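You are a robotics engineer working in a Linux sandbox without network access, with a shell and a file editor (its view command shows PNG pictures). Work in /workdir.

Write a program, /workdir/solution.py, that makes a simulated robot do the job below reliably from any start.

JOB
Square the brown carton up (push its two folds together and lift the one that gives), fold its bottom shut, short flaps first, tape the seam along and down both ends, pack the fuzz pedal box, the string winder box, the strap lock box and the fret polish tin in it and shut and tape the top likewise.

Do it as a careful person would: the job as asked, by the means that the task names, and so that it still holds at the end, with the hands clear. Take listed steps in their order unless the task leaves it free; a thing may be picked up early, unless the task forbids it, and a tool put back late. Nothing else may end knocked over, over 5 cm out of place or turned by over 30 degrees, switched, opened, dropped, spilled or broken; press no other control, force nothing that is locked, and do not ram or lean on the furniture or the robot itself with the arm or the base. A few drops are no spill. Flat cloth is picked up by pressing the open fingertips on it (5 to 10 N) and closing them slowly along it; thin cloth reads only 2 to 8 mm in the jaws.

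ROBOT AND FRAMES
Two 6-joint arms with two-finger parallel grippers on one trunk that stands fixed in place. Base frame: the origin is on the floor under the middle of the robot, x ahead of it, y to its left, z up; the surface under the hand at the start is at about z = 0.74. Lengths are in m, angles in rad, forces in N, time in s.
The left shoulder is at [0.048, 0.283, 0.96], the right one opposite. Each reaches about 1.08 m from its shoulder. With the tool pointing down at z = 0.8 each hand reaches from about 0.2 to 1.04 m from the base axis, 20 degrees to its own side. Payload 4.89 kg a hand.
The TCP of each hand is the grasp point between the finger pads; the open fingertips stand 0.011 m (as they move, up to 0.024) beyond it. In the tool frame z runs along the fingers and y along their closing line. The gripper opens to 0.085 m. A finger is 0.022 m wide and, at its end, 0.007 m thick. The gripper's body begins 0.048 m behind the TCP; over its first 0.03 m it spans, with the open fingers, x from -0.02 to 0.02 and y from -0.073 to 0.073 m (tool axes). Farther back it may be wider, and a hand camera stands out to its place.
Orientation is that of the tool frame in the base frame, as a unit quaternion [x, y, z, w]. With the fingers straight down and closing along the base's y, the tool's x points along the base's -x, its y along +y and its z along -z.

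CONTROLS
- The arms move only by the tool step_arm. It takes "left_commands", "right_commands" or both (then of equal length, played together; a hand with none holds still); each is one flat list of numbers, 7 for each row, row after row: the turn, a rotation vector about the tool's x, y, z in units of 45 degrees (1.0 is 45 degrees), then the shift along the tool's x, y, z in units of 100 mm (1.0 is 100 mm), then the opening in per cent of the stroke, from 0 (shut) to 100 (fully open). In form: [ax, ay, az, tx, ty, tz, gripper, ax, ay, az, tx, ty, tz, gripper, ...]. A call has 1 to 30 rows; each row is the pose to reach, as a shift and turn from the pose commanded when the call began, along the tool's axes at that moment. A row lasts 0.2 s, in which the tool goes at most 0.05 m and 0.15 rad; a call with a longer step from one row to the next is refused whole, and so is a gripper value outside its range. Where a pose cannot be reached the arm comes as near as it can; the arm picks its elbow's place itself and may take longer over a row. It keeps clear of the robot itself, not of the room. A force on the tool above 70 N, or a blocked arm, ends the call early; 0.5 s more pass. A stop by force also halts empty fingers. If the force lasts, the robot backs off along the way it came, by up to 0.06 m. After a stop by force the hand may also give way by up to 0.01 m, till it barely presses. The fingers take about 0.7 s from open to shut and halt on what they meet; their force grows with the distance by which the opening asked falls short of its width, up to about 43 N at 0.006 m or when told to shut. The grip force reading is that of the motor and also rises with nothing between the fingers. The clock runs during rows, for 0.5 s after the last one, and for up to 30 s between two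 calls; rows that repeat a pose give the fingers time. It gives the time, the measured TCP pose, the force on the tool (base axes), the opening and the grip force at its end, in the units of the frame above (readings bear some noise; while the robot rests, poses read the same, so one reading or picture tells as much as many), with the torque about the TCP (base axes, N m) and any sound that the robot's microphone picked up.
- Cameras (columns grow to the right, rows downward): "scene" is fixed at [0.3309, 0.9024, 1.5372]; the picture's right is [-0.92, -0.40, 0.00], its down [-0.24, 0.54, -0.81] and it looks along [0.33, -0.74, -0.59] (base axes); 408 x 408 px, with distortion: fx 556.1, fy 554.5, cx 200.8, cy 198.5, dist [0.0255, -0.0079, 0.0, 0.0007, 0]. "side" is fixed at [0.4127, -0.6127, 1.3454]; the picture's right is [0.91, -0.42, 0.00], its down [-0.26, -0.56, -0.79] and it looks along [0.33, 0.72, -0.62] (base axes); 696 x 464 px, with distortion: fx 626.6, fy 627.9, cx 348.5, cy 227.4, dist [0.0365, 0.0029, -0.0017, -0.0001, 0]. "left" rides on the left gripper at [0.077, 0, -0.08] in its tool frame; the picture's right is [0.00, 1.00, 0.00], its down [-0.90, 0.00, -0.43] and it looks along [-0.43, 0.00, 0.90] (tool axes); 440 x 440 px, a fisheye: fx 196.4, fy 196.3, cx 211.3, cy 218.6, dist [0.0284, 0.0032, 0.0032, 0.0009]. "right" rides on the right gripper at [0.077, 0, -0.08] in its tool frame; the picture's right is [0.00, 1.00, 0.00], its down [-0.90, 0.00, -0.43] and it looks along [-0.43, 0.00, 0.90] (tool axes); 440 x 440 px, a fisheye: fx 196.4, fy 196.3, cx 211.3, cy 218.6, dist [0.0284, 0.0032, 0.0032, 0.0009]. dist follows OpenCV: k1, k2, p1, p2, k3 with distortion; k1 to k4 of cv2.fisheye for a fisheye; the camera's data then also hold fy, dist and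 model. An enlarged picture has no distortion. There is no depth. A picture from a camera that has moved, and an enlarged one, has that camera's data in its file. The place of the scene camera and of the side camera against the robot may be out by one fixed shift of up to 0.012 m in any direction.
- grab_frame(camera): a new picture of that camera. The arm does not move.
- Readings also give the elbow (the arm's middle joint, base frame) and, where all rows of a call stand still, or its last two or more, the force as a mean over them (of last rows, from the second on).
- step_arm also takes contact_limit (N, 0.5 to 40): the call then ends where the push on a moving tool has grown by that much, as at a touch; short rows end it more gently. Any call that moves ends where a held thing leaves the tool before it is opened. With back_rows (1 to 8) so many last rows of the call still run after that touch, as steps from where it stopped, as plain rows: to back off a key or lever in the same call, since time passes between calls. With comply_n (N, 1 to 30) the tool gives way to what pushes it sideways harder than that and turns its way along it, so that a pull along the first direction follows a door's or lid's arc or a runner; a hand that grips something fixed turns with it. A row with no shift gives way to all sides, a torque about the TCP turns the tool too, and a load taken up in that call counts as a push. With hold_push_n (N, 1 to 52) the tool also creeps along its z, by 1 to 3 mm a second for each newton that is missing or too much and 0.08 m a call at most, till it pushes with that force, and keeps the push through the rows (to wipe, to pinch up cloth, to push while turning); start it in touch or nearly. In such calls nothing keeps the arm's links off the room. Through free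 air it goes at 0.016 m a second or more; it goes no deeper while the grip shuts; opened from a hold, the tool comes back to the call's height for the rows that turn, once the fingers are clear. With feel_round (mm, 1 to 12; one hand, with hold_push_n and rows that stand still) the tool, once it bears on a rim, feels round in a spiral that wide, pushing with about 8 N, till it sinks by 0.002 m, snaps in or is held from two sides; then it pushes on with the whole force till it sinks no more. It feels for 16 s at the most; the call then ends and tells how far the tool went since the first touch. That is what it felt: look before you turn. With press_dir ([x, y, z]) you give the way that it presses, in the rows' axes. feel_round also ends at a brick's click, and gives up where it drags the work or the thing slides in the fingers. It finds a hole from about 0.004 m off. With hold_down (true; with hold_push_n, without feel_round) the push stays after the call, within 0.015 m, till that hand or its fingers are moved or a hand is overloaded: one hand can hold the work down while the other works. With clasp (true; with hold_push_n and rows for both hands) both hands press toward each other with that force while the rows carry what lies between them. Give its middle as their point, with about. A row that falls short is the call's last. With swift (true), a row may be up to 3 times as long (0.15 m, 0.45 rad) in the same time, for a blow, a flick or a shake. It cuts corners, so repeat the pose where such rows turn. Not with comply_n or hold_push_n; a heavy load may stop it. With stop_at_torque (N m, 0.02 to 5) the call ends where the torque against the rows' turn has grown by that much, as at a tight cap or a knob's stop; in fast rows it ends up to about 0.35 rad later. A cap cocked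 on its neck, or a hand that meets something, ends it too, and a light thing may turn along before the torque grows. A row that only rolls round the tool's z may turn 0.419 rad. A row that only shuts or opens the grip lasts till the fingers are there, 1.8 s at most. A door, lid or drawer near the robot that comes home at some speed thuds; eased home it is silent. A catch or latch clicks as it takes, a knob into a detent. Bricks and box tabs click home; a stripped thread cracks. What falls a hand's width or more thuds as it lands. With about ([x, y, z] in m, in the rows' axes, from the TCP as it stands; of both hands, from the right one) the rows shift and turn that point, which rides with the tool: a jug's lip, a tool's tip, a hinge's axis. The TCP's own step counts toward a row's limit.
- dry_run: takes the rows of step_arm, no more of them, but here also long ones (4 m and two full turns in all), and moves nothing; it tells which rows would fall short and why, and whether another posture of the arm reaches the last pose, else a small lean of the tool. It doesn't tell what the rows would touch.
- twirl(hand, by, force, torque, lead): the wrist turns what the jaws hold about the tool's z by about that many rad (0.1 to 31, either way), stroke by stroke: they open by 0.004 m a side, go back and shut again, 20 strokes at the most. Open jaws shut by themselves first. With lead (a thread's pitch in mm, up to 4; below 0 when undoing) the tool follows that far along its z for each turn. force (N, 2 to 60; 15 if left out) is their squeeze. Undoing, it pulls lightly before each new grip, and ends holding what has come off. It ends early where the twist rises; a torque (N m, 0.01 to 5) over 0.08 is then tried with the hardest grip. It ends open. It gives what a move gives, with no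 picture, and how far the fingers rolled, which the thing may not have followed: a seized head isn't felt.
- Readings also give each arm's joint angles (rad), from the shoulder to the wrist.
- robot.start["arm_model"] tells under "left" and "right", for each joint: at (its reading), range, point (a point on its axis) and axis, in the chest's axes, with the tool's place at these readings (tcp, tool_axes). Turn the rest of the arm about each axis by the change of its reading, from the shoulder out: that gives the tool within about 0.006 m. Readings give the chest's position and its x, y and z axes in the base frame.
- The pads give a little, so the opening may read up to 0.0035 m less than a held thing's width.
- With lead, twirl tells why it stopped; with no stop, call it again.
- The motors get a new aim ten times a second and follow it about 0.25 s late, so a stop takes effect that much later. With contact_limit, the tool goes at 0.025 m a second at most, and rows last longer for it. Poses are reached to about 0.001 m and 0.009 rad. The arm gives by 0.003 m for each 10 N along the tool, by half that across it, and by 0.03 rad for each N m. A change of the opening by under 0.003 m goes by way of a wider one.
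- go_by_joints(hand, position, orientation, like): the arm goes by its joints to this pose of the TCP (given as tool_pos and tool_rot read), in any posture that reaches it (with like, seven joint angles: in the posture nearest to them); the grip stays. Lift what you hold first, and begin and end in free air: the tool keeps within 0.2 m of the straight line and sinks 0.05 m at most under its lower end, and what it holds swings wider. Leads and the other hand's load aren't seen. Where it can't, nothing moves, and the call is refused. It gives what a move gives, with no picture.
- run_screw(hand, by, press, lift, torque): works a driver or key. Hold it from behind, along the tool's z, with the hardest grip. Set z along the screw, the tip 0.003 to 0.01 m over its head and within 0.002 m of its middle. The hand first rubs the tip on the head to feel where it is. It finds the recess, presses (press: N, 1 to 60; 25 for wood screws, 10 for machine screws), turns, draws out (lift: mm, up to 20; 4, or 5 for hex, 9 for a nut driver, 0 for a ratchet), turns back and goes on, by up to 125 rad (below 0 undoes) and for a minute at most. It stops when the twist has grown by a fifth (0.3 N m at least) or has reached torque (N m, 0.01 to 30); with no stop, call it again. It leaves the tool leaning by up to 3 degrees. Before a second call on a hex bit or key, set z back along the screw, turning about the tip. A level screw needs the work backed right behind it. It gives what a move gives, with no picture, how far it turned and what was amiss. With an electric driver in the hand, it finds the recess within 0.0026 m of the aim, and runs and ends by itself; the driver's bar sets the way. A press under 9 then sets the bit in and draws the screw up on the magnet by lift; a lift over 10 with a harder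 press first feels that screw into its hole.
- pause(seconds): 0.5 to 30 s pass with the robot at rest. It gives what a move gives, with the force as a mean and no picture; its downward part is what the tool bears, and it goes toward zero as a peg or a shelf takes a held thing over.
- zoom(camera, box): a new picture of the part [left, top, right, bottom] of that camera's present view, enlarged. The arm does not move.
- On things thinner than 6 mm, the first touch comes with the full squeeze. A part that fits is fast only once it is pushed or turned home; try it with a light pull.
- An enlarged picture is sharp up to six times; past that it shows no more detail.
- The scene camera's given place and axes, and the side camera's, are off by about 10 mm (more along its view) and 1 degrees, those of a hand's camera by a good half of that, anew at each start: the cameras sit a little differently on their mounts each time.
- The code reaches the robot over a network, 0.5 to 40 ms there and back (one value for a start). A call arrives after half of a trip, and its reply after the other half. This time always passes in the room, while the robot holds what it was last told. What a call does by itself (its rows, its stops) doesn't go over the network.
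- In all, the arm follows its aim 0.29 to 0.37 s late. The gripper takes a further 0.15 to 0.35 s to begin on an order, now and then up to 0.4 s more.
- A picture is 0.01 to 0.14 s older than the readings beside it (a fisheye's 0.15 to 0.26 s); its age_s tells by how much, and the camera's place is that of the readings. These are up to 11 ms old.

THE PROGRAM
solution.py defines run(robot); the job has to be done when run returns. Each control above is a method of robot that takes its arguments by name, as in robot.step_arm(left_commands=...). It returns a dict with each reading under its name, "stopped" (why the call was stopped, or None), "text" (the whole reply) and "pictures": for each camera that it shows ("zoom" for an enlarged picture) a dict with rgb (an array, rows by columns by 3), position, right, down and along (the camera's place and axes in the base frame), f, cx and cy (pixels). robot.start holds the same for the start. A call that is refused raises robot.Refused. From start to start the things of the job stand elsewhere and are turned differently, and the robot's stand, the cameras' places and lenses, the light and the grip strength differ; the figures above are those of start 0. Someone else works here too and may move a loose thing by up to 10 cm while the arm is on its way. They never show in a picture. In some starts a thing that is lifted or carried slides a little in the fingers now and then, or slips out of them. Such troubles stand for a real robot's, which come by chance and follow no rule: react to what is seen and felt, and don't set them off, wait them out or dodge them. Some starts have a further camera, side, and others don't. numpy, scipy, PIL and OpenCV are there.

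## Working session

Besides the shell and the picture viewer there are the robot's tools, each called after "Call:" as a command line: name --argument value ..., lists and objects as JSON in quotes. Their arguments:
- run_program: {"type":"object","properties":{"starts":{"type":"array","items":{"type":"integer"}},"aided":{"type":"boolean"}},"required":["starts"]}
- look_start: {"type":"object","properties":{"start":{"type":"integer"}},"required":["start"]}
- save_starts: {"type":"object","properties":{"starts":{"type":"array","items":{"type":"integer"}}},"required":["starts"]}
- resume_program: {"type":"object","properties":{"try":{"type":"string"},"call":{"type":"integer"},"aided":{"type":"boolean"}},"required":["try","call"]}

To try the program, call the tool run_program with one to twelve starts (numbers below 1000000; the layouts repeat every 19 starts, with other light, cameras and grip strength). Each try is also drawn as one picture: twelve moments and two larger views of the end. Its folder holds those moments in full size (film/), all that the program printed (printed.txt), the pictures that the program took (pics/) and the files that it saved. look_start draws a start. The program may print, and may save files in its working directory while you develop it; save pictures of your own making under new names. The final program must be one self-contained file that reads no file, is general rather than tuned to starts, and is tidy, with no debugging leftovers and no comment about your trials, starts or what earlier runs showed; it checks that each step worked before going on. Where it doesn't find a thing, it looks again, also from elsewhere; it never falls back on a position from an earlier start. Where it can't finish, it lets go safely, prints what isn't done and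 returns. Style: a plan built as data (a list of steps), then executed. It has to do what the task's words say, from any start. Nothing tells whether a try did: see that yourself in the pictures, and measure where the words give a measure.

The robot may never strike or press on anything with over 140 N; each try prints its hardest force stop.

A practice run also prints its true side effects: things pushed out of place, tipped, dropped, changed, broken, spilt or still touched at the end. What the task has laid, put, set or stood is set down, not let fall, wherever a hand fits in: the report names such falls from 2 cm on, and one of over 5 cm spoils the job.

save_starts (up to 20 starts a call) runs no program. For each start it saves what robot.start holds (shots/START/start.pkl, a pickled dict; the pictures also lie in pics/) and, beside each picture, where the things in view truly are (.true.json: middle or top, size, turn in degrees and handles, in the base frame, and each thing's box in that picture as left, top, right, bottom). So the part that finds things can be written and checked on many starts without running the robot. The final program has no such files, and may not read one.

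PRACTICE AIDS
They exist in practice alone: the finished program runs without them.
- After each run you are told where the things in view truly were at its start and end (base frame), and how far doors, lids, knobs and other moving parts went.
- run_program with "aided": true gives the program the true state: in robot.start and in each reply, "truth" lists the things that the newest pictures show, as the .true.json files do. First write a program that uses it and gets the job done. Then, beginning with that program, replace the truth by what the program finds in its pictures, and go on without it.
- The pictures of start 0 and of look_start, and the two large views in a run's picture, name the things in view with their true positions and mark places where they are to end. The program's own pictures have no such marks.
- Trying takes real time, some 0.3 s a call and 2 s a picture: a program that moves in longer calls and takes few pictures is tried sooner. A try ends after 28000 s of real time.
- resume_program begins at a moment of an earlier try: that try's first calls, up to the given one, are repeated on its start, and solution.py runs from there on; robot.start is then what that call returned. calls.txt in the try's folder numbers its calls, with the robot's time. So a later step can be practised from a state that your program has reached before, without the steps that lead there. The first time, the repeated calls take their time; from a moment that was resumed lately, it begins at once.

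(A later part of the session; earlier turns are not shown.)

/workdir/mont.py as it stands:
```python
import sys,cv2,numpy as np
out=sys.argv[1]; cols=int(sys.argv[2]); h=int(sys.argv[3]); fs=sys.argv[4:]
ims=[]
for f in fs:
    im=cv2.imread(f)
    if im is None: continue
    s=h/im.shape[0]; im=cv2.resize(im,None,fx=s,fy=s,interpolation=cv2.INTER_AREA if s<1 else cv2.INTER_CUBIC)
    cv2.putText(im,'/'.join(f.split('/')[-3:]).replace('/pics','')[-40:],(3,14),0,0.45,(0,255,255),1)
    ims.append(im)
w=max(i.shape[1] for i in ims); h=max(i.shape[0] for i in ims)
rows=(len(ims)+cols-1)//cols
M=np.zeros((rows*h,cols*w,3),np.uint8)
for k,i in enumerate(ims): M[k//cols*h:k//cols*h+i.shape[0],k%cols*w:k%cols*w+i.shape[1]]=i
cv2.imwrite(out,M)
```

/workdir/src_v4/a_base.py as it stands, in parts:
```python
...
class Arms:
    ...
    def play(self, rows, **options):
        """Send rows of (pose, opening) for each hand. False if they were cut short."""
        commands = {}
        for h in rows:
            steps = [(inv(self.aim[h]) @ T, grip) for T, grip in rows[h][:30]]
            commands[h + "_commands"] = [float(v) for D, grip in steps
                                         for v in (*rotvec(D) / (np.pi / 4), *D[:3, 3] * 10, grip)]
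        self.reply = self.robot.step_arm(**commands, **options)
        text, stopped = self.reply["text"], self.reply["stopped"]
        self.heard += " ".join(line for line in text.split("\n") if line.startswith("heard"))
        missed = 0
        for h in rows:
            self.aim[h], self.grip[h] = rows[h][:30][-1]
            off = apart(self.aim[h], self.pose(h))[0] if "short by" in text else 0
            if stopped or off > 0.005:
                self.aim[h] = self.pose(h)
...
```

```bash
cd /workdir; sed -n '58,100p' runs/057_start191/calls.txt | tr '\n' ';' | sed 's/ s / /g; s/step_arm/a/g' | cut -c1-700; echo; ls runs/057_start191/film runs/057_start191/pics | tr '\n' ' ' | cut -c1-900; D=runs/057_start191/pics; python3 mont.py v/a.png 6 220 $(ls $D/*zoom.png | tail -12)
```

```text
58 191.5 a;59 193.6 a;60 199.5 a;61 199.5 zoom;62 199.6 zoom;63 206.5 a;64 209.2 a;65 211.9 a;66 217.8 a;67 220.3 a;68 221.6 a;69 226.4 a;70 226.4 zoom;71 226.4 zoom;72 231.9 a;73 237.1 a;74 239.9 a;75 246.6 a;76 248.3 a;77 249.8 a;78 254.5 a;79 254.5 zoom;80 254.6 zoom;81 259.7 a;82 264.4 a;83 267.3 a;84 274.0 a;85 275.7 a;86 277.2 a;87 281.9 a;88 282.0 zoom;89 282.0 zoom;90 287.4 a;91 292.1 a;92 294.8 a;93 301.5 a;94 303.2 a;95 304.8 a;96 309.5 a;97 309.5 zoom;98 309.5 zoom;99 311.5 a;100 316.2 a;

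runs/057_start191/film: 00_0s.png 01_33s.png 02_52s.png 03_76s.png 04_98s.png 05_114s.png 06_144s.png 07_166s.png 08_200s.png 09_240s.png 10_274s.png 11_316s.png  runs/057_start191/pics: 000_left.json 000_left.png 000_right.json 000_right.png 000_scene.json 000_scene.png 000_side.json 000_side.png 002_zoom.json 002_zoom.png 003_zoom.json 003_zoom.png 007_zoom.json 007_zoom.png 011_zoom.json 011_zoom.png 015_zoom.json 015_zoom.png 019_zoom.json 019_zoom.png 023_zoom.json 023_zoom.png 027_zoom.json 027_zoom.png 040_zoom.json 040_zoom.png 041_zoom.json 041_zoom.png 051_zoom.json 051_zoom.png 052_zoom.json 052_zoom.png 068_zoom.json 068_zoom.png 069_zoom.json 069_zoom.png 082_zoom.json 082_zoom.png 083_zoom.json 083_zoom.png 093_zoom.json 093_zoom.png 094_zoom.json 094_zoom.png 104_zoom.json 104_zoom.png 105_zoom.json 105_zoom.png 114_zoom.json 114_zoom.png 115_zoom.json 115_zoom.png 125_zoo
```

View /workdir/v/a.png

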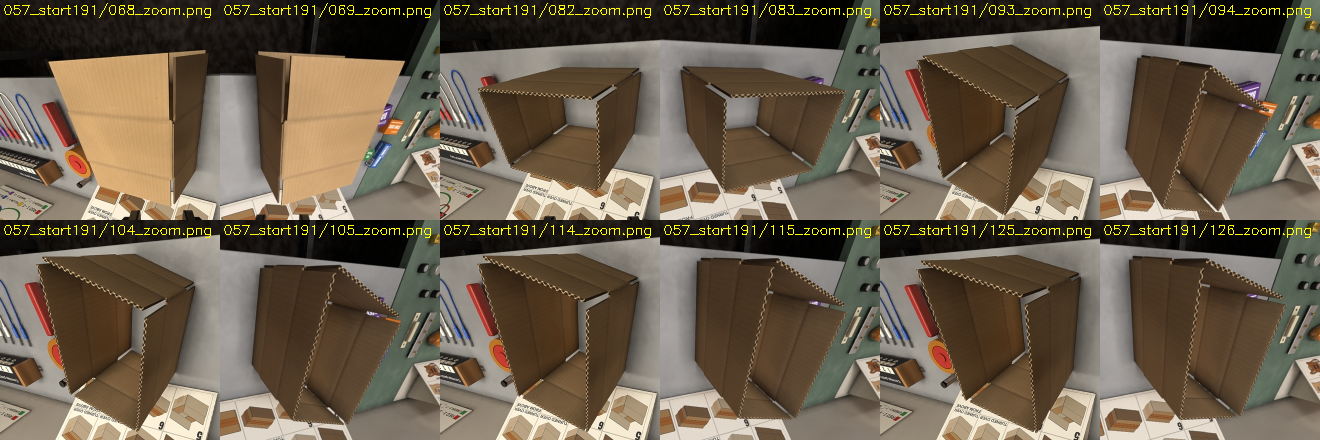

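```bash
cd /workdir && wc -l src/*.py solution.py && cat mk && ls runs | tail -30
```

```text
   302 src/a_base.py
   194 src/b_model.py
   355 src/c_eyes.py
   697 src/d_job.py
  1531 solution.py
  3079 total
#!/usr/bin/env python3
"""mk [LAST [RUN STEP]]: build a development solution.py; mk final: the plain one"""
import sys,glob,pickle,base64,os,py_compile
os.chdir('/workdir'); a=sys.argv[1:]
parts=[open(f'src/{f}.py').read() for f in('a_base','b_model','c_eyes','d_job')]; s=''.join(parts)
if a[:1]==['final']: s=''.join(l for l in s.splitlines(True) if 'if DEBUG:' not in l)
else:
    j0=''.join(parts[:3]).count('\n')+1; state=''
    if len(a)>1:
        d=glob.glob(f'runs/{a[1]}*')[0]; raw=open(f'{d}/state_{int(a[2]):02d}.pkl','rb').read(); state=base64.b64encode(raw).decode()
        print('resume',os.path.basename(d),'call',pickle.loads(raw)['n'])
    s+=open('dv/harness.py').read()+f"JOB0,JOB1={j0},{j0+parts[3].count(chr(10))}\nLAST={a[0] if a else 99}\nSTATE='{state}'\n"
    if os.environ.get('X'): s+=open(os.environ['X']).read()
open('solution.py','w').write(s); py_compile.compile('solution.py',doraise=True)
052_start24
052_start26
052_start28
052_start30
052_start31
052_start34
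052_start37
053_start21
054_start21
055_start22
055_start26
055_start30
055_start38
055_start42
055_start44
055_start46
055_start48
055_start51
055_start52
057_start190
057_start191
057_start192
057_start195
057_start199
057_start202
057_start205
057_start206
057_start207
057_start208
057_start38
```

```bash
cd /workdir && sed -n 1,420p src/d_job.py
```

```text
# ---------------------------------------------------------------- the job

# From where a camera looks at the carton or at a thing on the bench: first, and if it must look again.
LOOKOUTS = ((-0.12, 0.19, 0.25), (-0.20, 0.14, 0.33), (-0.08, 0.25, 0.37))
OVERLOOKS = ((-0.10, 0.03, 0.26), (-0.20, 0.05, 0.32), (-0.08, 0.15, 0.38))
OVERBEND = 134          # degrees from flat, for walls that spring back to square


class Job:
    """The steps, each with a check that tells whether it worked."""

    def __init__(self, robot):
        self.arms = Arms(robot)
        self.eyes = Eyes(self.arms)
        self.attempt = 0
        self.edge = None            # x of the bench's near edge
        self.lane = None            # y of the free strip between the gun and the things to pack
        self.carton = None          # as last seen, or as it should be by now
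        self.earlier = None         # as it stood before a move that has not been checked yet
        self.goal = None            # (x, y, yaw) to which it is being slid
        self.views = []             # in which it was last seen
        self.calibrated = False
        self.gun = None             # where it was last seen
        self.gun_home = None        # where it lay when it was first taken
        self.grasp = GUN_GRASP      # the right hand's pose on the gun
        self.handle = None          # where that hand's camera saw the handle's end as it took hold
        self.seam = None            # the top of the carton, as felt with the roller
        self.unrolled = False       # whether tape was heard to unroll on the far wall, which no camera sees
        self.items = {}             # by name, the things to pack as they were last seen on the bench
        self.packed = {}            # and as they lie in the carton, or should by now
        self.carried = None         # the pose in which the left hand can set down what it carries

    # ---- getting about

    def route(self, hand, goal):
        """Poses that lead to the goal over the top of the carton."""
        level = BENCH + max(0.13, self.carton.height() + 0.06)
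        ends = (self.arms.aim[hand], goal)
        return [drawn_in(hand, raised(T, max(0, level - T[2, 3]))) for T in ends] + [goal]

    def go(self, left=None, right=None, grips=None):
        goals = {h: self.route(h, T) for h, T in zip(HANDS, (left, right)) if T is not None}
        self.arms.travel(**goals, grips=grips)

    def lookout(self, hand, offset=LOOKOUTS[0]):
        """Where a hand has the carton in its camera's view."""
        target = np.array([*self.carton.frame()[:2, 3], BENCH + self.carton.height() - 0.05])
        return drawn_in(hand, self.eyes.facing(target, target + np.multiply(offset, [1, SIDE[hand], 1])))

    def aside(self, hand):
        """Where a hand waits while the other works on the carton."""
        return shift(-0.03, 0.15 * SIDE[hand], 0) @ self.lookout(hand)

    def bring_over(self, hand, point, offset):
        """Bring a camera over a point, and the other hand out of its way."""
        eye = point + np.multiply(offset, [1, SIDE[hand], 1])
        eye[2] = max(eye[2], BENCH + self.carton.height() + 0.13 * (abs(eye[1] - self.carton.y) < 0.22))
        self.go(**{h: drawn_in(h, self.eyes.facing(point, eye)) if h == hand else self.aside(h) for h in HANDS})

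    def look_at(self, hand, point, offset, margin):
        self.bring_over(hand, point, offset)
        return self.eyes.picture(hand, [point], margin)

    def inspect(self, hands=HANDS):
        """Find the carton again, from elsewhere if need be."""
        guesses = [c for c in (self.carton, self.earlier) if c]
        for k, offset in enumerate(LOOKOUTS):
            self.go(**{h: self.lookout(h, offset) for h in hands})
            self.views = [self.eyes.picture(h, self.carton.solids(), 0.025 + 0.08 * k) for h in hands]
            share, seen = max(self.eyes.carton(guess, self.views) for guess in guesses)
            if DEBUG: seen_carton(self, share, seen)
            near = min(np.hypot(seen.x - guess.x, seen.y - guess.y) for guess in guesses) < 0.2
            if share > 0.5 and near and min(view.shows(seen.solids()) for view in self.views) > 0.85:
                self.carton, self.earlier = seen, None
                return seen
        raise Lost("the carton is not to be seen as it should be")

    def let_go(self):
        """Set down what the hands hold and draw them back into the free."""
        arms = self.arms
        if self.holds_gun():
            arms.nudge("right", 0, 0, 0.08, speed=0.05)
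            self.put_gun_back()
        elif "right" in arms.holding:
            arms.fingers("right", 30)
        if "left" in arms.holding:
            arms.nudge("left", 0, 0, max(0, BENCH + 0.2 - arms.aim["left"][2, 3]))
            self.go(left=raised(self.carried, 0.02))
            arms.touch("left", raised(self.carried, -0.005), 2)
            arms.fingers("left", min(100, (arms.gap("left") + 0.014) / STROKE))
        arms.move(**{h: drawn_in(h, backed(arms.aim[h], 0.04)) for h in HANDS}, speed=0.05)
        if self.carton:
            self.go(**{h: self.lookout(h) for h in HANDS})

    # ---- finding the things

    def survey(self):
        arms, eyes, views = self.arms, self.eyes, []
        eye_x, eye_z, spread = ((0.55, 1.2, 0), (0.62, 1.16, 0.08), (0.45, 1.25, -0.05))[self.attempt]
        middles = {"left": np.array([0.78, 0.05 + spread, BENCH]), "right": np.array([0.78, -0.3 - spread, BENCH])}
        arms.travel(**{h: drawn_in(h, eyes.facing(p, [eye_x, 1.4 * p[1] + 0.1, eye_z])) for h, p in middles.items()})
        for hand, middle in middles.items():
            views.append(eyes.picture(hand, [middle], 0.36))
            eyes.balance(views[-1], [(x, y, BENCH) for x in np.arange(0.6, 0.9, 0.005) for y in np.arange(-0.5, 0.1, 0.005)])
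        self.carton = eyes.flat_carton(views, (0.75, -0.2), 0.4) or self.carton
        gun = eyes.gun(views, (0.85, -0.45), 0.4)
        if gun is not None:
            self.gun, self.lane = gun, gun[1, 3] + 0.333
            self.edge = eyes.bench_edge(views[1], gun[1, 3] + 0.05) or self.edge
        if DEBUG: seen_bench(self)

    def has_seen_bench(self):
        return bool(self.carton and self.edge)

    def calibrate(self):
        """Learn how the hand cameras sit from several views of the flat carton."""
        middle, views = self.carton.frame()[:3, 3], []
        self.go(**{h: self.lookout(h, LOOKOUTS[2]) for h in HANDS})
        for hand in HANDS:
            s = SIDE[hand]
            for offset, camera in (([-0.22, 0.05 * s, 0.24], 180), ([-0.03, 0.20 * s, 0.23], 75 * s),
                                   ([-0.12, -0.04 * s, 0.27], -100 * s)):
                self.go(**{hand: drawn_in(hand, self.eyes.facing(middle, middle + offset, camera))})
                views.append(self.eyes.picture(hand, self.carton.solids(), 0.1 if self.attempt else 0.025))
            self.go(**{hand: self.lookout(hand, LOOKOUTS[2])})
        flat = self.eyes.calibrate(self.carton, views)
        self.calibrated, self.carton = flat is not None, flat or self.carton
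        if DEBUG: seen_carton(self, 1, self.carton, 'calibrate')

    def is_calibrated(self):
        return self.calibrated

    # ---- squaring up

    def draw_clear(self):
        """Slide the flat carton to where both hands have room at its folds."""
        self.goal = (self.edge + 0.07, self.lane, 0)
        arms, flat, goal = self.arms, self.carton.base(), on_bench(*self.goal)
        tips = {}
        for hand, y in zip(HANDS, (0.05, -0.16)):
            toward = azimuth(shoulder(hand) - at(flat, [0, y, 0]))
            tips[hand] = easiest(hand, [[F @ place([0, y, 0.012], upright(180, lean, toward), [0, 0, tip(0)])
                                         for F in (flat, goal)] for lean in (0, 10, 20, 30)])
        self.go(**{h: raised(tips[h][0], 0.015) for h in HANDS}, grips=dict.fromkeys(HANDS, 0))
        for hand in HANDS:
            if not arms.touch(hand, raised(tips[hand][0], -0.014)):
                raise Trouble("the fingers did not meet the flat carton")
            arms.nudge(hand, 0, 0, -0.003, speed=0.02)
        arms.must(**{h: [blend(flat, goal, s) @ inv(flat) @ arms.aim[h] for s in (0.33, 0.67, 1)] for h in HANDS},
                  speed=0.05, rest=2)
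        self.earlier, self.carton = self.carton, Carton("side", *self.goal, self.carton.skew)

    def is_in_place(self):
        c, (x, y, yaw) = self.inspect(), self.goal
        return np.hypot(c.x - x, c.y - y) < 0.02 and abs(c.yaw - yaw) < 7

    def go_to_folds(self, left, right):
        """Lower the hands beside the two folds. On a second go, first brush aside what may lie at the left one."""
        if self.attempt:
            sweep = [raised(fold_stop(self.carton.base(), 0, inside), z) for inside, z in ((.024, .06), (.024, .018), (-.035, .018))]
            self.go(left=sweep[0], grips={"left": 45})
            self.arms.ease(left=sweep[1:] + sweep[:1])
        self.go(raised(left, 0.05), raised(right, 0.05), grips={"left": 40, "right": 30})
        self.arms.ease(left, right, rest=2)

    def part_layers(self):
        """Push the two folds together and lift the right one, which is the one that gives."""
        arms, flat, harder = self.arms, self.carton.base(), 0.0015 * self.attempt
        self.go_to_folds(fold_stop(flat, 8, -0.008), fold_lift(flat, 2, -0.01))
        arc = [(opened, push + harder) for opened, push in ((2, .005), (9.5, .005), (9.5, .008), (18, .006), (30, .003))]
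        arms.must(left=[fold_stop(flat, 8, push) for _, push in arc], right=[fold_lift(flat, *a) for a in arc],
                  speed=0.015, rest=2)
        arc = ((38, 0.003), (45, 0.002), (35, -0.002), (25, -0.004), (15, -0.008), (15, -0.015))
        arms.must(left=[fold_stop(flat, 8, push) for push in (0.002, 0.002, 0, 0, 0, -0.008)],
                  right=[fold_lift(flat, *a) for a in arc], speed=0.035)
        self.carton = self.carton._replace(skew=75)

    def is_parted(self):
        return self.inspect().skew < 83

    def raise_walls(self):
        """Push the right fold on till the walls stand, and bend them well past square, as they spring back."""
        arms, flat, rest = self.arms, self.carton.base(), 90 - self.carton.skew
        if rest < 70:
            self.go_to_folds(fold_stop(flat, 24, -0.01), fold_push(flat, rest, -0.012))
            room = np.clip(self.lane - 0.02 - self.carton.y, -0.03, 0)
            slid = {a: flat @ shift(0, room * ramp(a, rest + 15, rest + 55), 0) for a in np.linspace(rest, 97, 12)}
            arms.must(left=[fold_stop(F, 24, np.interp(a, [25, 70], [0.003, -0.002])) for a, F in slid.items()],
                      right=[fold_push(F, a, np.interp(a, [80, 97], [0.004, 0.008])) for a, F in slid.items()],
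                      speed=0.04, rest=2)
            flat, rest = slid[97], 97
            clear = shift(0, 0.012, 0.004) @ arms.aim["left"]
            arms.travel(left=[clear, shift(0, 0.02, 0.06) @ clear, shift(0, 0.08, 0) @ self.aside("left")])
        else:
            self.go(shift(0, 0.08, 0) @ self.aside("left"), raised(fold_push(flat, rest, -0.012), 0.02), grips={"right": 30})
            arms.ease(right=fold_push(flat, rest, -0.012))
        self.carton = self.carton._replace(x=flat[0, 3], y=flat[1, 3], skew=0)
        arms.must(right=[fold_push(flat, a, 0.008) for a in np.linspace(rest, OVERBEND + self.attempt, 10)], speed=0.04, rest=30)
        if DEBUG: note([t['now'] for t in arms.reply.get('truth', []) if 'wall' in t['name']])
        arms.must(right=[fold_push(flat, a, np.interp(a, [80, 130], [-0.01, 0])) for a in range(130, 70, -8)], speed=0.06)

    def is_square(self):
        return abs(self.inspect().skew) < 4 + 2 * self.attempt

    # ---- turning the carton

    def tip_over(self, stance):
        """Clasp the carton's sides and tip its near end up by a quarter turn."""
        arms, c = self.arms, self.carton
        start, after = c.frame(), (self.edge + 0.11, self.lane)
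        half = (LENGTH if c.stance == "side" else WIDTH) / 2 + CARD
        grip = shift(start[:3, 3]) @ turn(Z, c.yaw) @ shift(-0.02 * (c.stance == "end"), 0, 0.02 * (c.stance == "side"))
        corners, carried = at(inv(start), np.vstack(c.solids())), {}
        for s in np.linspace(0, 1, 9):
            T = turn(Z, -c.yaw * s) @ turn(grip[:3, 1], 90 * s) @ shift(-start[:3, 3]) @ start
            x, y = start[:2, 3] * (1 - s) + np.array(after) * s
            carried[s] = shift(x, y, BENCH + 0.012 - at(T, corners)[:, 2].min()) @ T @ inv(start) @ grip

        def hands(frames, squeeze):
            """The hands start steep, which keeps the forearms high, and lean out as they need more reach."""
            return {h: [F @ clasp(h, half, 30 + {"left": 22, "right": 14}[h] * s, squeeze) for s, F in frames] for h in HANDS}

        wide = hands([(0, grip)], -0.018)
        self.go(**{h: shift(0, 0.02 * SIDE[h], 0.05) @ wide[h][0] for h in HANDS}, grips=dict.fromkeys(HANDS, 60))
        arms.ease(**wide)
        arms.must(**hands([(0, grip)], 0.005), speed=0.03, rest=3)
        if min(SIDE[h] * arms.force(h)[1] for h in HANDS) < 4:
            raise Trouble("the hands did not get hold of the carton")
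        self.earlier, self.carton = c, Carton(stance, *after, -90 * (stance == "flaps"))
        arms.must(**hands(carried.items(), 0.005), rate=0.3, rest=2)
        down = raised(carried[1], -0.014)
        arms.must(**hands([(1, down)], 0.005), speed=0.02, rest=2)
        arms.must(**{h: hands([(1, down)], -0.012)[h] + hands([(1, raised(down, 0.04))], -0.04)[h] for h in HANDS}, speed=0.05)

    def stands_on(self, stance):
        return self.inspect().stance == stance

    def slide_to(self, x, y, yaw):
        """Pinch the upright long flap on the right and slide the carton by it.

        In a long turn the other side lags behind; a last stroke along the flap sets the carton square again.
        """
        arms, c = self.arms, self.carton
        self.goal, goal, options = (x, y, yaw), on_bench(x, y, yaw), []
        short = goal @ shift(-0.042 * ramp(yaw - c.yaw, 10, 50), 0, 0)
        for camera, lean in product((-90, 90), (0, 15, 30)):
            pinch = inv(c.base()) @ c.crease("right") @ turn(Y, -c.right) @ place(
                [0, 0, FLAP - 0.012], upright(camera, lean, -90))
            options.append([blend(c.base(), short, s) @ pinch for s in np.linspace(0, 1, 7)] + [goal @ pinch])
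        way = easiest("right", options)
        self.go(self.aside("left"), raised(way[0], 0.05), grips={"right": 45})
        arms.ease(right=way[0])
        arms.take("right", CARD)
        self.earlier, self.carton = c, c._replace(x=x, y=y, yaw=yaw)
        arms.must(right=[raised(T, 0.002) for T in way] + way[-1:], speed=0.06, rate=0.4, rest=2)
        arms.fingers("right", 30)
        arms.nudge("right", 0, 0, 0.05)

    def set_for_taping(self):
        """Slide the carton to where both arms can follow its seam."""
        def room(goal):
            top = Carton(self.carton.stance, *goal).top()
            return min(0.012, slack("left", straddle(top, 45)), slack("left", beside_seam(top, 50)), *(
                slack("right", top @ gun_on(*station, 0) @ GUN_GRASP)
                for station in ((0.125, 0.05, 0, 13), (-0.11, -0.03, 180, 56), (-0.14, -0.056, 180, 45))))

        goals = product((0, 0.025), (0.125, 0.135, 0.145), (-13, -18, -23))
        self.slide_to(*max(((self.edge + x, self.lane + y, yaw) for y, x, yaw in goals), key=room))

    def set_for_packing(self):
        room = min(item.pose[1, 3] - item.size[0] / 2 for item in self.items.values()) - WIDTH / 2 - 0.045
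        self.slide_to(np.clip(0.67, self.edge + 0.05, self.edge + 0.1), np.clip(room, self.lane, self.lane + 0.08), 0)

    # ---- folding

    def ride(self, hand, name, end, attitudes, hold, by_edge=True):
        """Fold a flap in along its arc, taking it by its edge or else from well outside."""
        crease, first = self.carton.crease(name), min(getattr(self.carton, name), 2) if by_edge else -20
        ways = [[riding(crease, a, attitude(a), hold, by_edge) for a in np.linspace(first, end, 17)] for attitude in attitudes]
        above, *way = easiest(hand, [[backed(way[0], 0.02)] + way for way in ways])
        self.go(**{hand: above}, grips={hand: 0})
        if by_edge:
            self.arms.touch(hand, backed(way[0], -0.006))
        self.arms.must(**{hand: way}, speed=0.04, rest=2)

    def fold_short(self, name):
        """Fold a short flap in well past level, as it springs back."""
        self.go(left=self.aside("left"))
        self.ride("right", name, 120, [lambda a, k=k: upright(180 * (name == "far"), k) for k in (5, 15, 25)], 0.05)
        self.carton = self.carton._replace(**{name: 61}, skew=0)
        self.arms.nudge("right", 0, 0, 0.08)

    def is_folded(self, name):
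        fold = self.eyes.fold(self.inspect(), name, self.views)
        if DEBUG: note('fold', name, fold)
        return fold > 50

    def fold_long(self):
        """Keep the short flaps down with two spread fingers, and bring the long ones over them."""
        arms = self.arms
        spread = self.carton.top() @ place([0, -0.04, -0.004], upright(-90), [0, 0, tip(100)])
        self.go(self.aside("left"), raised(spread, 0.06), grips={"right": 100})
        arms.must(right=raised(spread, -0.003), speed=0.04, rest=2)
        self.ride("left", "left", 90, [lambda a, k=k: turn(X, -k) @ upright(0, np.interp(a, [0, 55], [20, 35]))
                                       for k in (0, 10, 20, 30)], 0.04)
        arms.lean_on("left", 12)
        arms.nudge("right", 0, 0, 0.11)
        self.ride("right", "right", 90, [lambda a, k=k: turn(X, k) @ upright(0, np.interp(a, [0, 55], [20, 35]))
                                         for k in (0, 10, 20)], 0.055, by_edge=False)
        self.carton = self.carton._replace(near=88, far=88, left=52, right=44)
        arms.must(**{h: shift(0, 0.04 * SIDE[h], 0.06) @ arms.aim[h] for h in HANDS}, speed=0.05)

    def are_long_flaps_in(self):
        c = self.inspect()
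        if DEBUG: note('fold', [self.eyes.fold(c, name, self.views) for name in HANDS])
        return all(self.eyes.fold(c, name, self.views) > 30 for name in HANDS)

    # ---- taping

    def find_gun(self):
        for k, offset in enumerate(OVERLOOKS):
            middle = at(self.gun, [0.07, 0, 0])
            view = self.look_at("right", middle, np.multiply(offset, [1, 0.5, 1.08]), 0.25 if k else 0.17)
            gun = self.eyes.gun([view], middle, 0.3)
            if DEBUG: seen_gun(self, gun)
            if gun is not None:
                self.gun = gun
                return gun
        raise Lost("the tape gun is not to be seen")

    def lift_gun(self):
        arms, gun = self.arms, self.find_gun()
        face_up = gun if gun[2, 2] > 0 else gun @ turn(X, 180)
        grasp = face_up @ GUN_GRASP
        if self.gun_home is None:
            self.gun_home = face_up
        self.go(right=backed(grasp, 0.07), grips={"right": 80})
        arms.ease(right=grasp)
        arms.take("right", HANDLE_WIDTH)
        self.grasp, self.handle = GUN_GRASP, self.eyes.handle_end()
        arms.must(right=raised(grasp, 0.06), speed=0.06, rest=4)
        if arms.force("right")[2] > -0.8 * GUN_WEIGHT:
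            arms.must(right=grasp, speed=0.06)
            arms.fingers("right", 70)
            raise Trouble("the nose of the tape gun stayed on the bench")

    def change_sides(self):
        """Have the left hand hold the gun by its roll and turn it, so that the right one gets it from the other side."""
        arms, grasps = self.arms, (turn(X, 180) @ GUN_GRASP, GUN_GRASP)
        on_roll = shift(HUB[0], HUB[1] + 0.04, 0) @ axes(X, Z)
        between, off = shift(0.6, -0.1, 1.17) @ turn(X, 45) @ turn(Z, 25), shift(-0.1, -0.25, 0.06)
        guns = [between @ turn(Y, 90 + 45 * np.sign(grasp[2, 2])) @ shift(-on_roll[:3, 3]) for grasp in grasps]
        lefts, rights = [gun @ on_roll for gun in guns], [gun @ grasp for gun, grasp in zip(guns, grasps)]
        arms.travel(left=shift(0, 0.1, 0) @ backed(lefts[0], 0.08), grips={"left": 100})
        arms.travel(right=[raised(arms.aim["right"], 0.19), off @ rights[0], rights[0]])
        arms.must(left=backed(lefts[0], 0.06))
        arms.ease(left=lefts[0])
        arms.take("left", ROLL_WIDTH)
        self.carried = place([self.edge + 0.15, self.lane + 0.19, BENCH + 0.105], upright(180))
        arms.fingers("right", 80)
        arms.must(right=backed(rights[0], 0.15))
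        arms.travel(left=lefts[1], right=backed(rights[1], 0.15))
        arms.must(left=lefts[1], right=backed(rights[1], 0.06))
        arms.ease(right=rights[1])
        arms.take("right", HANDLE_WIDTH)
        arms.fingers("left", 100)
        arms.must(left=backed(lefts[1], 0.1))
        arms.travel(right=off @ rights[1])
        arms.travel(left=self.aside("left"))

    def take_gun(self):
        """Take the gun by its handle; if it lies upside down, first lay it back the right way up."""
        self.lift_gun()
        if self.gun[2, 2] < 0:
            self.change_sides()
            self.put_gun_back()
            self.lift_gun()

    def holds_gun(self):
        return self.arms.holding.get("right", 0) > HANDLE_WIDTH / 2

    def put_gun_back(self):
        arms, grasp = self.arms, self.gun_home @ self.grasp
        arms.travel(right=[raised(grasp, 0.25), raised(grasp, 0.03)])
        arms.touch("right", raised(grasp, -0.008), 3)
        arms.fingers("right", 70)
        self.gun = self.gun_home
        arms.must(right=backed(arms.aim["right"], 0.07), rest=3)

    def is_gun_down(self):
        return not self.holds_gun() and self.arms.gap("right") > 2 * HANDLE_WIDTH

    def check_grasp(self):
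        """Allow for it if the gun has sagged in the fingers, which lifts the handle's end before the camera."""
        sag = (self.eyes.handle_end() - self.handle) / HANDLE_LEVER
        if DEBUG: note('sag', '%.1f' % sag, true_grasp(self))
        if sag > 1:
            self.grasp = GUN_GRASP @ turn(Y, -min(sag, 7))
        if sag > 7:
            raise Trouble("the tape gun has slid in the fingers")

    def gun_at(self, *station):
        return self.seam @ gun_on(*station) @ self.grasp

    def roll(self, station, speed=0.02, rest=0):
        """Roll the gun to a station on one face of the carton, keeping up its push."""
        facing, _, newtons = station[2:]
        self.arms.rub("right", self.gun_at(*station), self.seam[:3, :3] @ [-cos(facing), 0, -sin(facing)], newtons, speed, rest)
        if DEBUG: note('roller', fm(at(inv(self.seam) @ self.arms.pose('right') @ inv(self.grasp), ROLLER)*1000,1))

    def settle(self, x, z, facing, lead, newtons):
        """The roller bears on the face through (x, z): take that face's place from where the roller is."""
        normal = np.array([cos(facing), 0, sin(facing)])
        contact = at(inv(self.seam) @ self.arms.pose("right") @ inv(self.grasp), ROLLER) - ROLLER_RADIUS * normal
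        error = normal * ((contact - [x, 0, z]) @ normal)
        self.seam = self.seam @ shift(error)
        self.arms.aim["right"] = self.gun_at(*(contact - error)[::2], facing, lead, newtons)
        if DEBUG: note('settle', fm(error*1000,1))

    def tape(self):
```

```bash
cd /workdir && sed -n 420,700p src/d_job.py
```

```text
    def tape(self):
        """Lay one strip up the far wall, along the seam and down the near wall, and cut it."""
        if self.attempt:
            self.let_go()
            self.take_gun()
        arms, top, gun, wall = self.arms, self.carton.top(), self.gun_at, LENGTH / 2 + CARD
        self.seam, self.unrolled = top, False
        over, on = easiest("left", [[raised(straddle(top, lean), z) for z in (0.075, 0)] for lean in (35, 45, 55)])
        self.go(left=over, grips={"left": 68})
        arms.must(left=on, speed=0.04)
        arms.lean_on("left", 24)
        above = gun(wall + 0.018, 0.05, 0, 13, 0)
        arms.travel(right=[drawn_in("right", raised(arms.aim["right"], BENCH + 0.28 - arms.aim["right"][2, 3])),
                           shift(0, -0.1, 0) @ above, above])
        self.check_grasp()
        arms.travel(right=[gun(wall + 0.018, 0.05, 0, 13, 0), gun(wall + 0.014, -0.05, 0, 13, 0)])
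        if not arms.touch("right", gun(wall - 0.012, -0.05, 0, 13, 0), 2.5):
            raise Trouble("the roller did not meet the far wall")
        self.settle(wall, 0, 0, 13, 1)
        arms.heard = ""
        self.roll((wall, -0.05, 0, 13, 6), rest=8)
        self.roll((wall, -0.012, 0, 15, 6), 0.012, 2)
        self.unrolled = "rip" in arms.heard
        arms.must(right=[gun(wall, -0.003, 0, 17, 5), gun(wall - 0.002, -0.002, 45, 18, 5), gun(wall - 0.012, 0, 90, 18, 5)],
                  speed=0.012, rate=0.2, rest=2)
        self.roll((wall - 0.012, 0, 90, 18, 8), rest=3)
        self.roll((0.05, 0, 90, 5, 8))
        self.roll((0, 0, 90, 0, 8), rest=4)
        self.settle(0, 0, 90, 0, 8)
        *way, side = easiest("left", [[shift(0, y, z) @ beside_seam(top, lean) for y, z in ((0.03, 0.04), (0, 0.012), (0, 0))]
                                      for lean in (45, 53, 61)])
        arms.must(left=shift(-0.01, 0, 0.035) @ arms.aim["left"], speed=0.05)
        arms.travel(left=[shift(-0.04, 0.1, 0.02) @ arms.aim["left"], *way], grips={"left": 0})
        arms.must(left=side, speed=0.03)
        arms.lean_on("left", 24)
        self.roll((-0.05, 0, 90, 10, 8))
        self.roll((-0.092, 0, 90, 26, 8), 0.025, 2)
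        arms.must(right=[gun(-wall - 0.003, 0, 90, 30, 5), gun(-wall - 0.003, 0, 135, 38, 2),
                         gun(-wall - 0.003, -0.002, 180, 48, 0), gun(-wall - 0.002, -0.009, 180, 56, 0)], speed=0.03, rate=0.2)
        self.roll((-wall, -0.009, 180, 56, 6), rest=8)
        self.roll((-wall, -0.056, 180, 56, 6), 0.012, 2)
        self.carton = self.carton._replace(near=90, far=90, left=90, right=90)
        arms.heard = ""
        for lead in (48, 44, 41, 38, 35, 32):
            blade = max(0, 0.0256 * cos(lead) - 0.0118 * sin(lead) - ROLLER_RADIUS)
            arms.must(right=gun(-wall - blade, -0.056, 180, lead, 3), rate=0.2, rest=2)
            if "snap" in arms.heard:
                break
        arms.must(right=[gun(-wall - 0.035, -0.056, 180, 45, 0), gun(-wall - 0.05, 0.06, 180, 30, 0)], speed=0.08)
        arms.travel(left=shift(0, 0.02, 0.05) @ arms.aim["left"], right=shift(0, -0.15, 0) @ arms.aim["right"])

    def is_taped(self):
        """Whether tape is seen along the seam and down the near wall; glare may hide it from one place."""
        carton = self.inspect(["left"])
        covered = self.eyes.taped(carton, self.views[0])
        if not covered.all():
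            covered |= self.eyes.taped(carton, self.look_at("left", at(carton.top(), [-0.05, 0, 0]), (-0.24, 0.06, 0.2), 0.16))
        return self.unrolled and covered[:20].mean() > 0.85 and covered[20:].mean() > 0.6 and "snap" in self.arms.heard

    # ---- packing

    def find_items(self):
        """Look over the bench to the left of the carton."""
        middle, margin = np.array([self.edge + 0.2, self.lane + 0.29, BENCH]), 0.17 + 0.03 * self.attempt
        self.bring_over("left", middle, OVERLOOKS[(self.attempt + 1) % 3])
        views = [self.eyes.picture("left", [middle + [x, 0, 0]], margin) for x in (-0.09, 0.09)]
        for item in ITEMS:
            seen = self.eyes.item(item, views, middle, margin + 0.09, self.carton.solids())
            if seen:
                self.items[item.name] = seen
        if DEBUG: seen_bench(self)

    def has_seen_items(self):
        return len(self.items) == len(ITEMS)

    def find(self, item):
        """A thing as it lies on the bench, where it was last seen or on the way from there to the carton; or None."""
        last, carton = self.items[item.name].pose[:3, 3], self.carton.base()[:3, 3]
        for share, offset, within in ((0, 0, 0.13), (0, 1, 0.2), (0.5, 2, 0.22), (1, 0, 0.28)):
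            near = last + share * (carton - last)
            view = self.look_at("left", near, OVERLOOKS[offset], within)
            seen = self.eyes.item(item, [view], near, within, self.carton.solids())
            if DEBUG: seen_item(self, item, seen)
            if seen:
                self.items[item.name] = seen
                return seen
        return None

    def make_way(self, item):
        """Slide the carton to the right if the hand has no room to take a thing that lies beside it."""
        c = self.carton
        for y in c.y - np.array([0, 0.04, 0.08, 0.12]):
            grasp, _ = packing_poses(item, c._replace(y=y))
            if room_beside(c._replace(y=y), grasp) > 0.005:
                if y < c.y:
                    self.slide_to(c.x, y, 0)
                    self.inspect()
                return

    def pack(self, wanted):
        arms, item = self.arms, self.find(wanted)
        if not item:
            raise Lost("the %s is not to be seen" % wanted.name)
        self.packed.pop(item.name, None)
        self.make_way(item)
        (grasp, way), width = packing_poses(item, self.carton), item.size[1]
        self.go(left=backed(grasp, 0.06), grips={"left": (width + 0.018) / STROKE})
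        view = self.eyes.picture("left", item_solids(item, item.pose), 0.1)
        again = self.eyes.item(item, [view], item.pose[:3, 3], 0.15, self.carton.solids())
        if DEBUG: seen_item(self, item, again)
        if again and apart(again.pose, item.pose)[0] > 0.007:
            self.items[item.name] = again
            raise Trouble("the %s has been moved" % item.name)
        arms.ease(left=grasp)
        arms.take("left", width)
        self.carried = grasp
        arms.must(left=raised(grasp, 0.05), speed=0.08)
        self.packed[item.name] = item._replace(pose=self.carton.base() @ shift(item.x, KNUCKLES * sin(item.tilt), 0))
        self.go(left=way[0])
        arms.ease(left=way[1:3], limit=5)
        if self.attempt < 2:        # the last time, it is set down on whatever lies in its place
            arms.ease(left=way[3])
        arms.touch("left", raised(way[-1], -0.02), 2)
        arms.fingers("left", (width + 0.006) / STROKE)
        self.withdraw(way, item.tilt)

    def withdraw(self, way, tilt):
        """Take the empty hand out of the carton; if that hangs on it, go back and stand the hand up a little."""
        arms, low = self.arms, self.arms.aim["left"]
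        for less in (0, 4, 8):
            loose = shift(low[:3, 3]) @ turn(self.carton.base()[:3, 0], -np.sign(tilt) * less) @ shift(-low[:3, 3]) @ low
            arms.must(left=[low, loose, raised(loose, 0.03)], speed=0.05, rest=5)
            if arms.force("left")[2] > -0.9:
                return arms.must(left=way[1::-1], speed=0.07)
        arms.must(left=low, speed=0.05)
        raise Lost("the left hand does not come free of the carton")

    def is_packed(self, item):
        """Whether a thing is seen in the carton; or, as glare may hide it, went in and is nowhere on the bench."""
        middle, row = at(self.inspect(["left"]).base(), [item.x / 2, 0, 0]), np.sign(item.tilt)
        for offset in ((-0.02, -0.02 * row, 0.35), (-2 * item.x, -0.03 * row, 0.35), (-0.02, -0.1 * row, 0.35)):
            view = self.look_at("left", middle, offset, 0.14)
            inside = self.eyes.item(item, [view], middle, 0.12, packed=True)
            if DEBUG: seen_item(self, item, inside, 'inside')
            if inside and (np.abs(at(inv(self.carton.base()), inside.pose[:3, 3])[:2]) < [LENGTH / 2, WIDTH / 2]).all():
                self.packed[item.name] = inside
                return True
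        if item.name not in self.packed or self.find(item):
            return False
        print("The %s is not seen in the carton, but went there and is nowhere on the bench." % item.name)
        return True

    def push_aside(self, item):
        """Push a packed thing to the wall on its side with shut fingertips, to make room beside it."""
        arms, floor, item, side = self.arms, self.carton.floor(), self.packed[item.name], np.sign(item.tilt)
        (x, y, _), (_, width, height) = at(inv(floor), item.pose[:3, 3]), item.size
        start, end, low = side * y - width / 2 - 0.02, WIDTH / 2 - width - 0.011, height - 0.014
        marks = ((0, 0.17), (0, 0.08), (start, height + 0.015), (start, low), (end, low), (end - 0.004, height + 0.015))
        way = easiest("left", [[floor @ shift(x, side * y, z) @ turn(X, np.degrees(side * y / KNUCKLES))
                                @ place([off, 0, 0], attitude, [0, 0, tip(0)]) for y, z in marks]
                               for _, attitude, off in reaching_in(item)])
        self.go(left=way[0], grips={"left": 0})
        arms.must(left=way[1:3], speed=0.07, rest=2)
        arms.ease(left=way[3:5], rest=2)
        arms.must(left=[way[5], way[1], way[0]], speed=0.07)

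    def is_aside(self, item):
        """Whether it lies along its wall. If it will not go there, the next thing is set on it."""
        if not self.is_packed(item):
            raise Lost("the %s is no longer in the carton" % item.name)
        item = self.packed[item.name]
        y = at(inv(self.carton.base()), item.pose[:3, 3])[1]
        return np.sign(item.tilt) * y > (WIDTH - item.size[1]) / 2 - 0.008 or self.attempt > 0


def reaching_in(item):
    """Ways for the left hand to get to an item's place, its camera toward the carton's middle.

    Each is a lean, the attitude, and how far beyond the item's middle the fingers keep so as to clear the near flap.
    """
    if item.x > 0:
        return [(lean, upright(180, lean), 0) for lean in (12, 18, 24)]
    return [(lean, upright(0, lean, 180), max(0, -0.043 + 0.14 * sin(lean) - item.x)) for lean in (0, 5)[:2 - item.round]]


def packing_poses(item, carton):
    """Where the left hand takes an item, and the way on which it lowers it into its corner.

    The knuckles only just fit between the long flaps, so the hand keeps them in the middle
    and tilts to bring the item to its side. An item that lies far off is taken a little askew.
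    """
    length, width, height = item.size
    floor = carton.floor()
    tips = max(0.009, height - 0.02)
    tilted = floor @ shift(item.x, (tips + KNUCKLES) * sin(item.tilt), 0.01 + width / 2 * abs(sin(item.tilt))) @ turn(X, item.tilt)
    options = []
    for (lean, attitude, off), roll, pitch in product(reaching_in(item), (0, -11, 11), (0, -12, 12, -24, 24)):
        hold = place([off, 0, tips + 0.011 * sin(lean)], attitude, [0, 0, tip(55)])
        askew = shift(off, 0, tips) @ turn(X, roll) @ turn(Y, pitch) @ shift(-off, 0, -tips) @ hold
        way = [floor @ shift(item.x, 0, z) @ hold for z in (0.18, 0.08)]
        way += [raised(tilted @ hold, z + length / 2 * sin(abs(pitch))) for z in (0.035, 0)]
        for yaw in range(0, 360, 20 if item.round else 180):
            grasp = item.pose @ turn(Z, yaw) @ shift(0, 0, 0.02 * sin(abs(roll))) @ askew
            poses = [grasp, backed(grasp, 0.06)] + way
            cramped = min(room_beside(carton, T) for T in poses[:2]) < 0.005
            options.append((cramped, 1.5 * abs(roll) + abs(pitch) + lean / 3, poses))
    grasp, _, *way = easiest("left", [poses for *_, poses in sorted(options, key=lambda option: option[:2])])
    return grasp, way


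# ---------------------------------------------------------------- the plan: (what, step, check, arguments...)

def shutting(end):
    return [
        ("turn the carton for taping its " + end, Job.set_for_taping, Job.is_in_place),
        ("fold the far short flap of the " + end, Job.fold_short, Job.is_folded, "far"),
        ("fold the near short flap of the " + end, Job.fold_short, Job.is_folded, "near"),
        ("fold the long flaps of the " + end, Job.fold_long, Job.are_long_flaps_in),
        ("take the tape gun for the " + end, Job.take_gun, Job.holds_gun),
        ("tape the " + end, Job.tape, Job.is_taped),
        ("put the tape gun back after the " + end, Job.put_gun_back, Job.is_gun_down),
    ]


def packing(first, beside):
    return [
        ("pack the " + first.name, Job.pack, Job.is_packed, first),
        ("make room beside the " + first.name, Job.push_aside, Job.is_aside, first),
        ("pack the " + beside.name, Job.pack, Job.is_packed, beside),
    ]


PLAN = [
    ("find the carton and the tape gun", Job.survey, Job.has_seen_bench),
    ("see how the cameras sit", Job.calibrate, Job.is_calibrated),
    ("slide the flat carton into the clear", Job.draw_clear, Job.is_in_place),
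    ("push its folds together and lift the one that gives", Job.part_layers, Job.is_parted),
    ("square the carton up", Job.raise_walls, Job.is_square),
    ("stand it bottom up", Job.tip_over, Job.stands_on, "flaps"),
    *shutting("bottom"),
    ("tip the carton on its end", Job.tip_over, Job.stands_on, "end"),
    ("tip it on its bottom", Job.tip_over, Job.stands_on, "bottom"),
    ("find the things to pack", Job.find_items, Job.has_seen_items),
    ("slide the carton toward them", Job.set_for_packing, Job.is_in_place),
    *packing(*ITEMS[:2]),
    *packing(*ITEMS[2:]),
    *shutting("top"),
]


def carry_out(job, what, step, check, *args):
    """Do a step till its check says that it worked, three times at the most."""
    for job.attempt in range(3):
        try:
            step(job, *args)
        except (Trouble, job.arms.robot.Refused) as trouble:
            print("%s: %s" % (what, trouble))
            job.let_go()
        if check(job, *args):
            return
    raise Trouble("it did not work in three goes")


def run(robot):
    job = Job(robot)
    for k, entry in enumerate(PLAN):
        try:
            carry_out(job, *entry)
        except (Trouble, Lost, robot.Refused) as trouble:
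            print("Stopped at '%s': %s." % (entry[0], trouble))
            print("Not done: " + "; ".join(what for what, *_ in PLAN[k:]) + ".")
            break
    else:
        print("The carton is packed, shut and taped.")
    try:
        job.let_go()
    except (Trouble, robot.Refused) as trouble:
        print("The hands could not be drawn clear: %s." % trouble)
```

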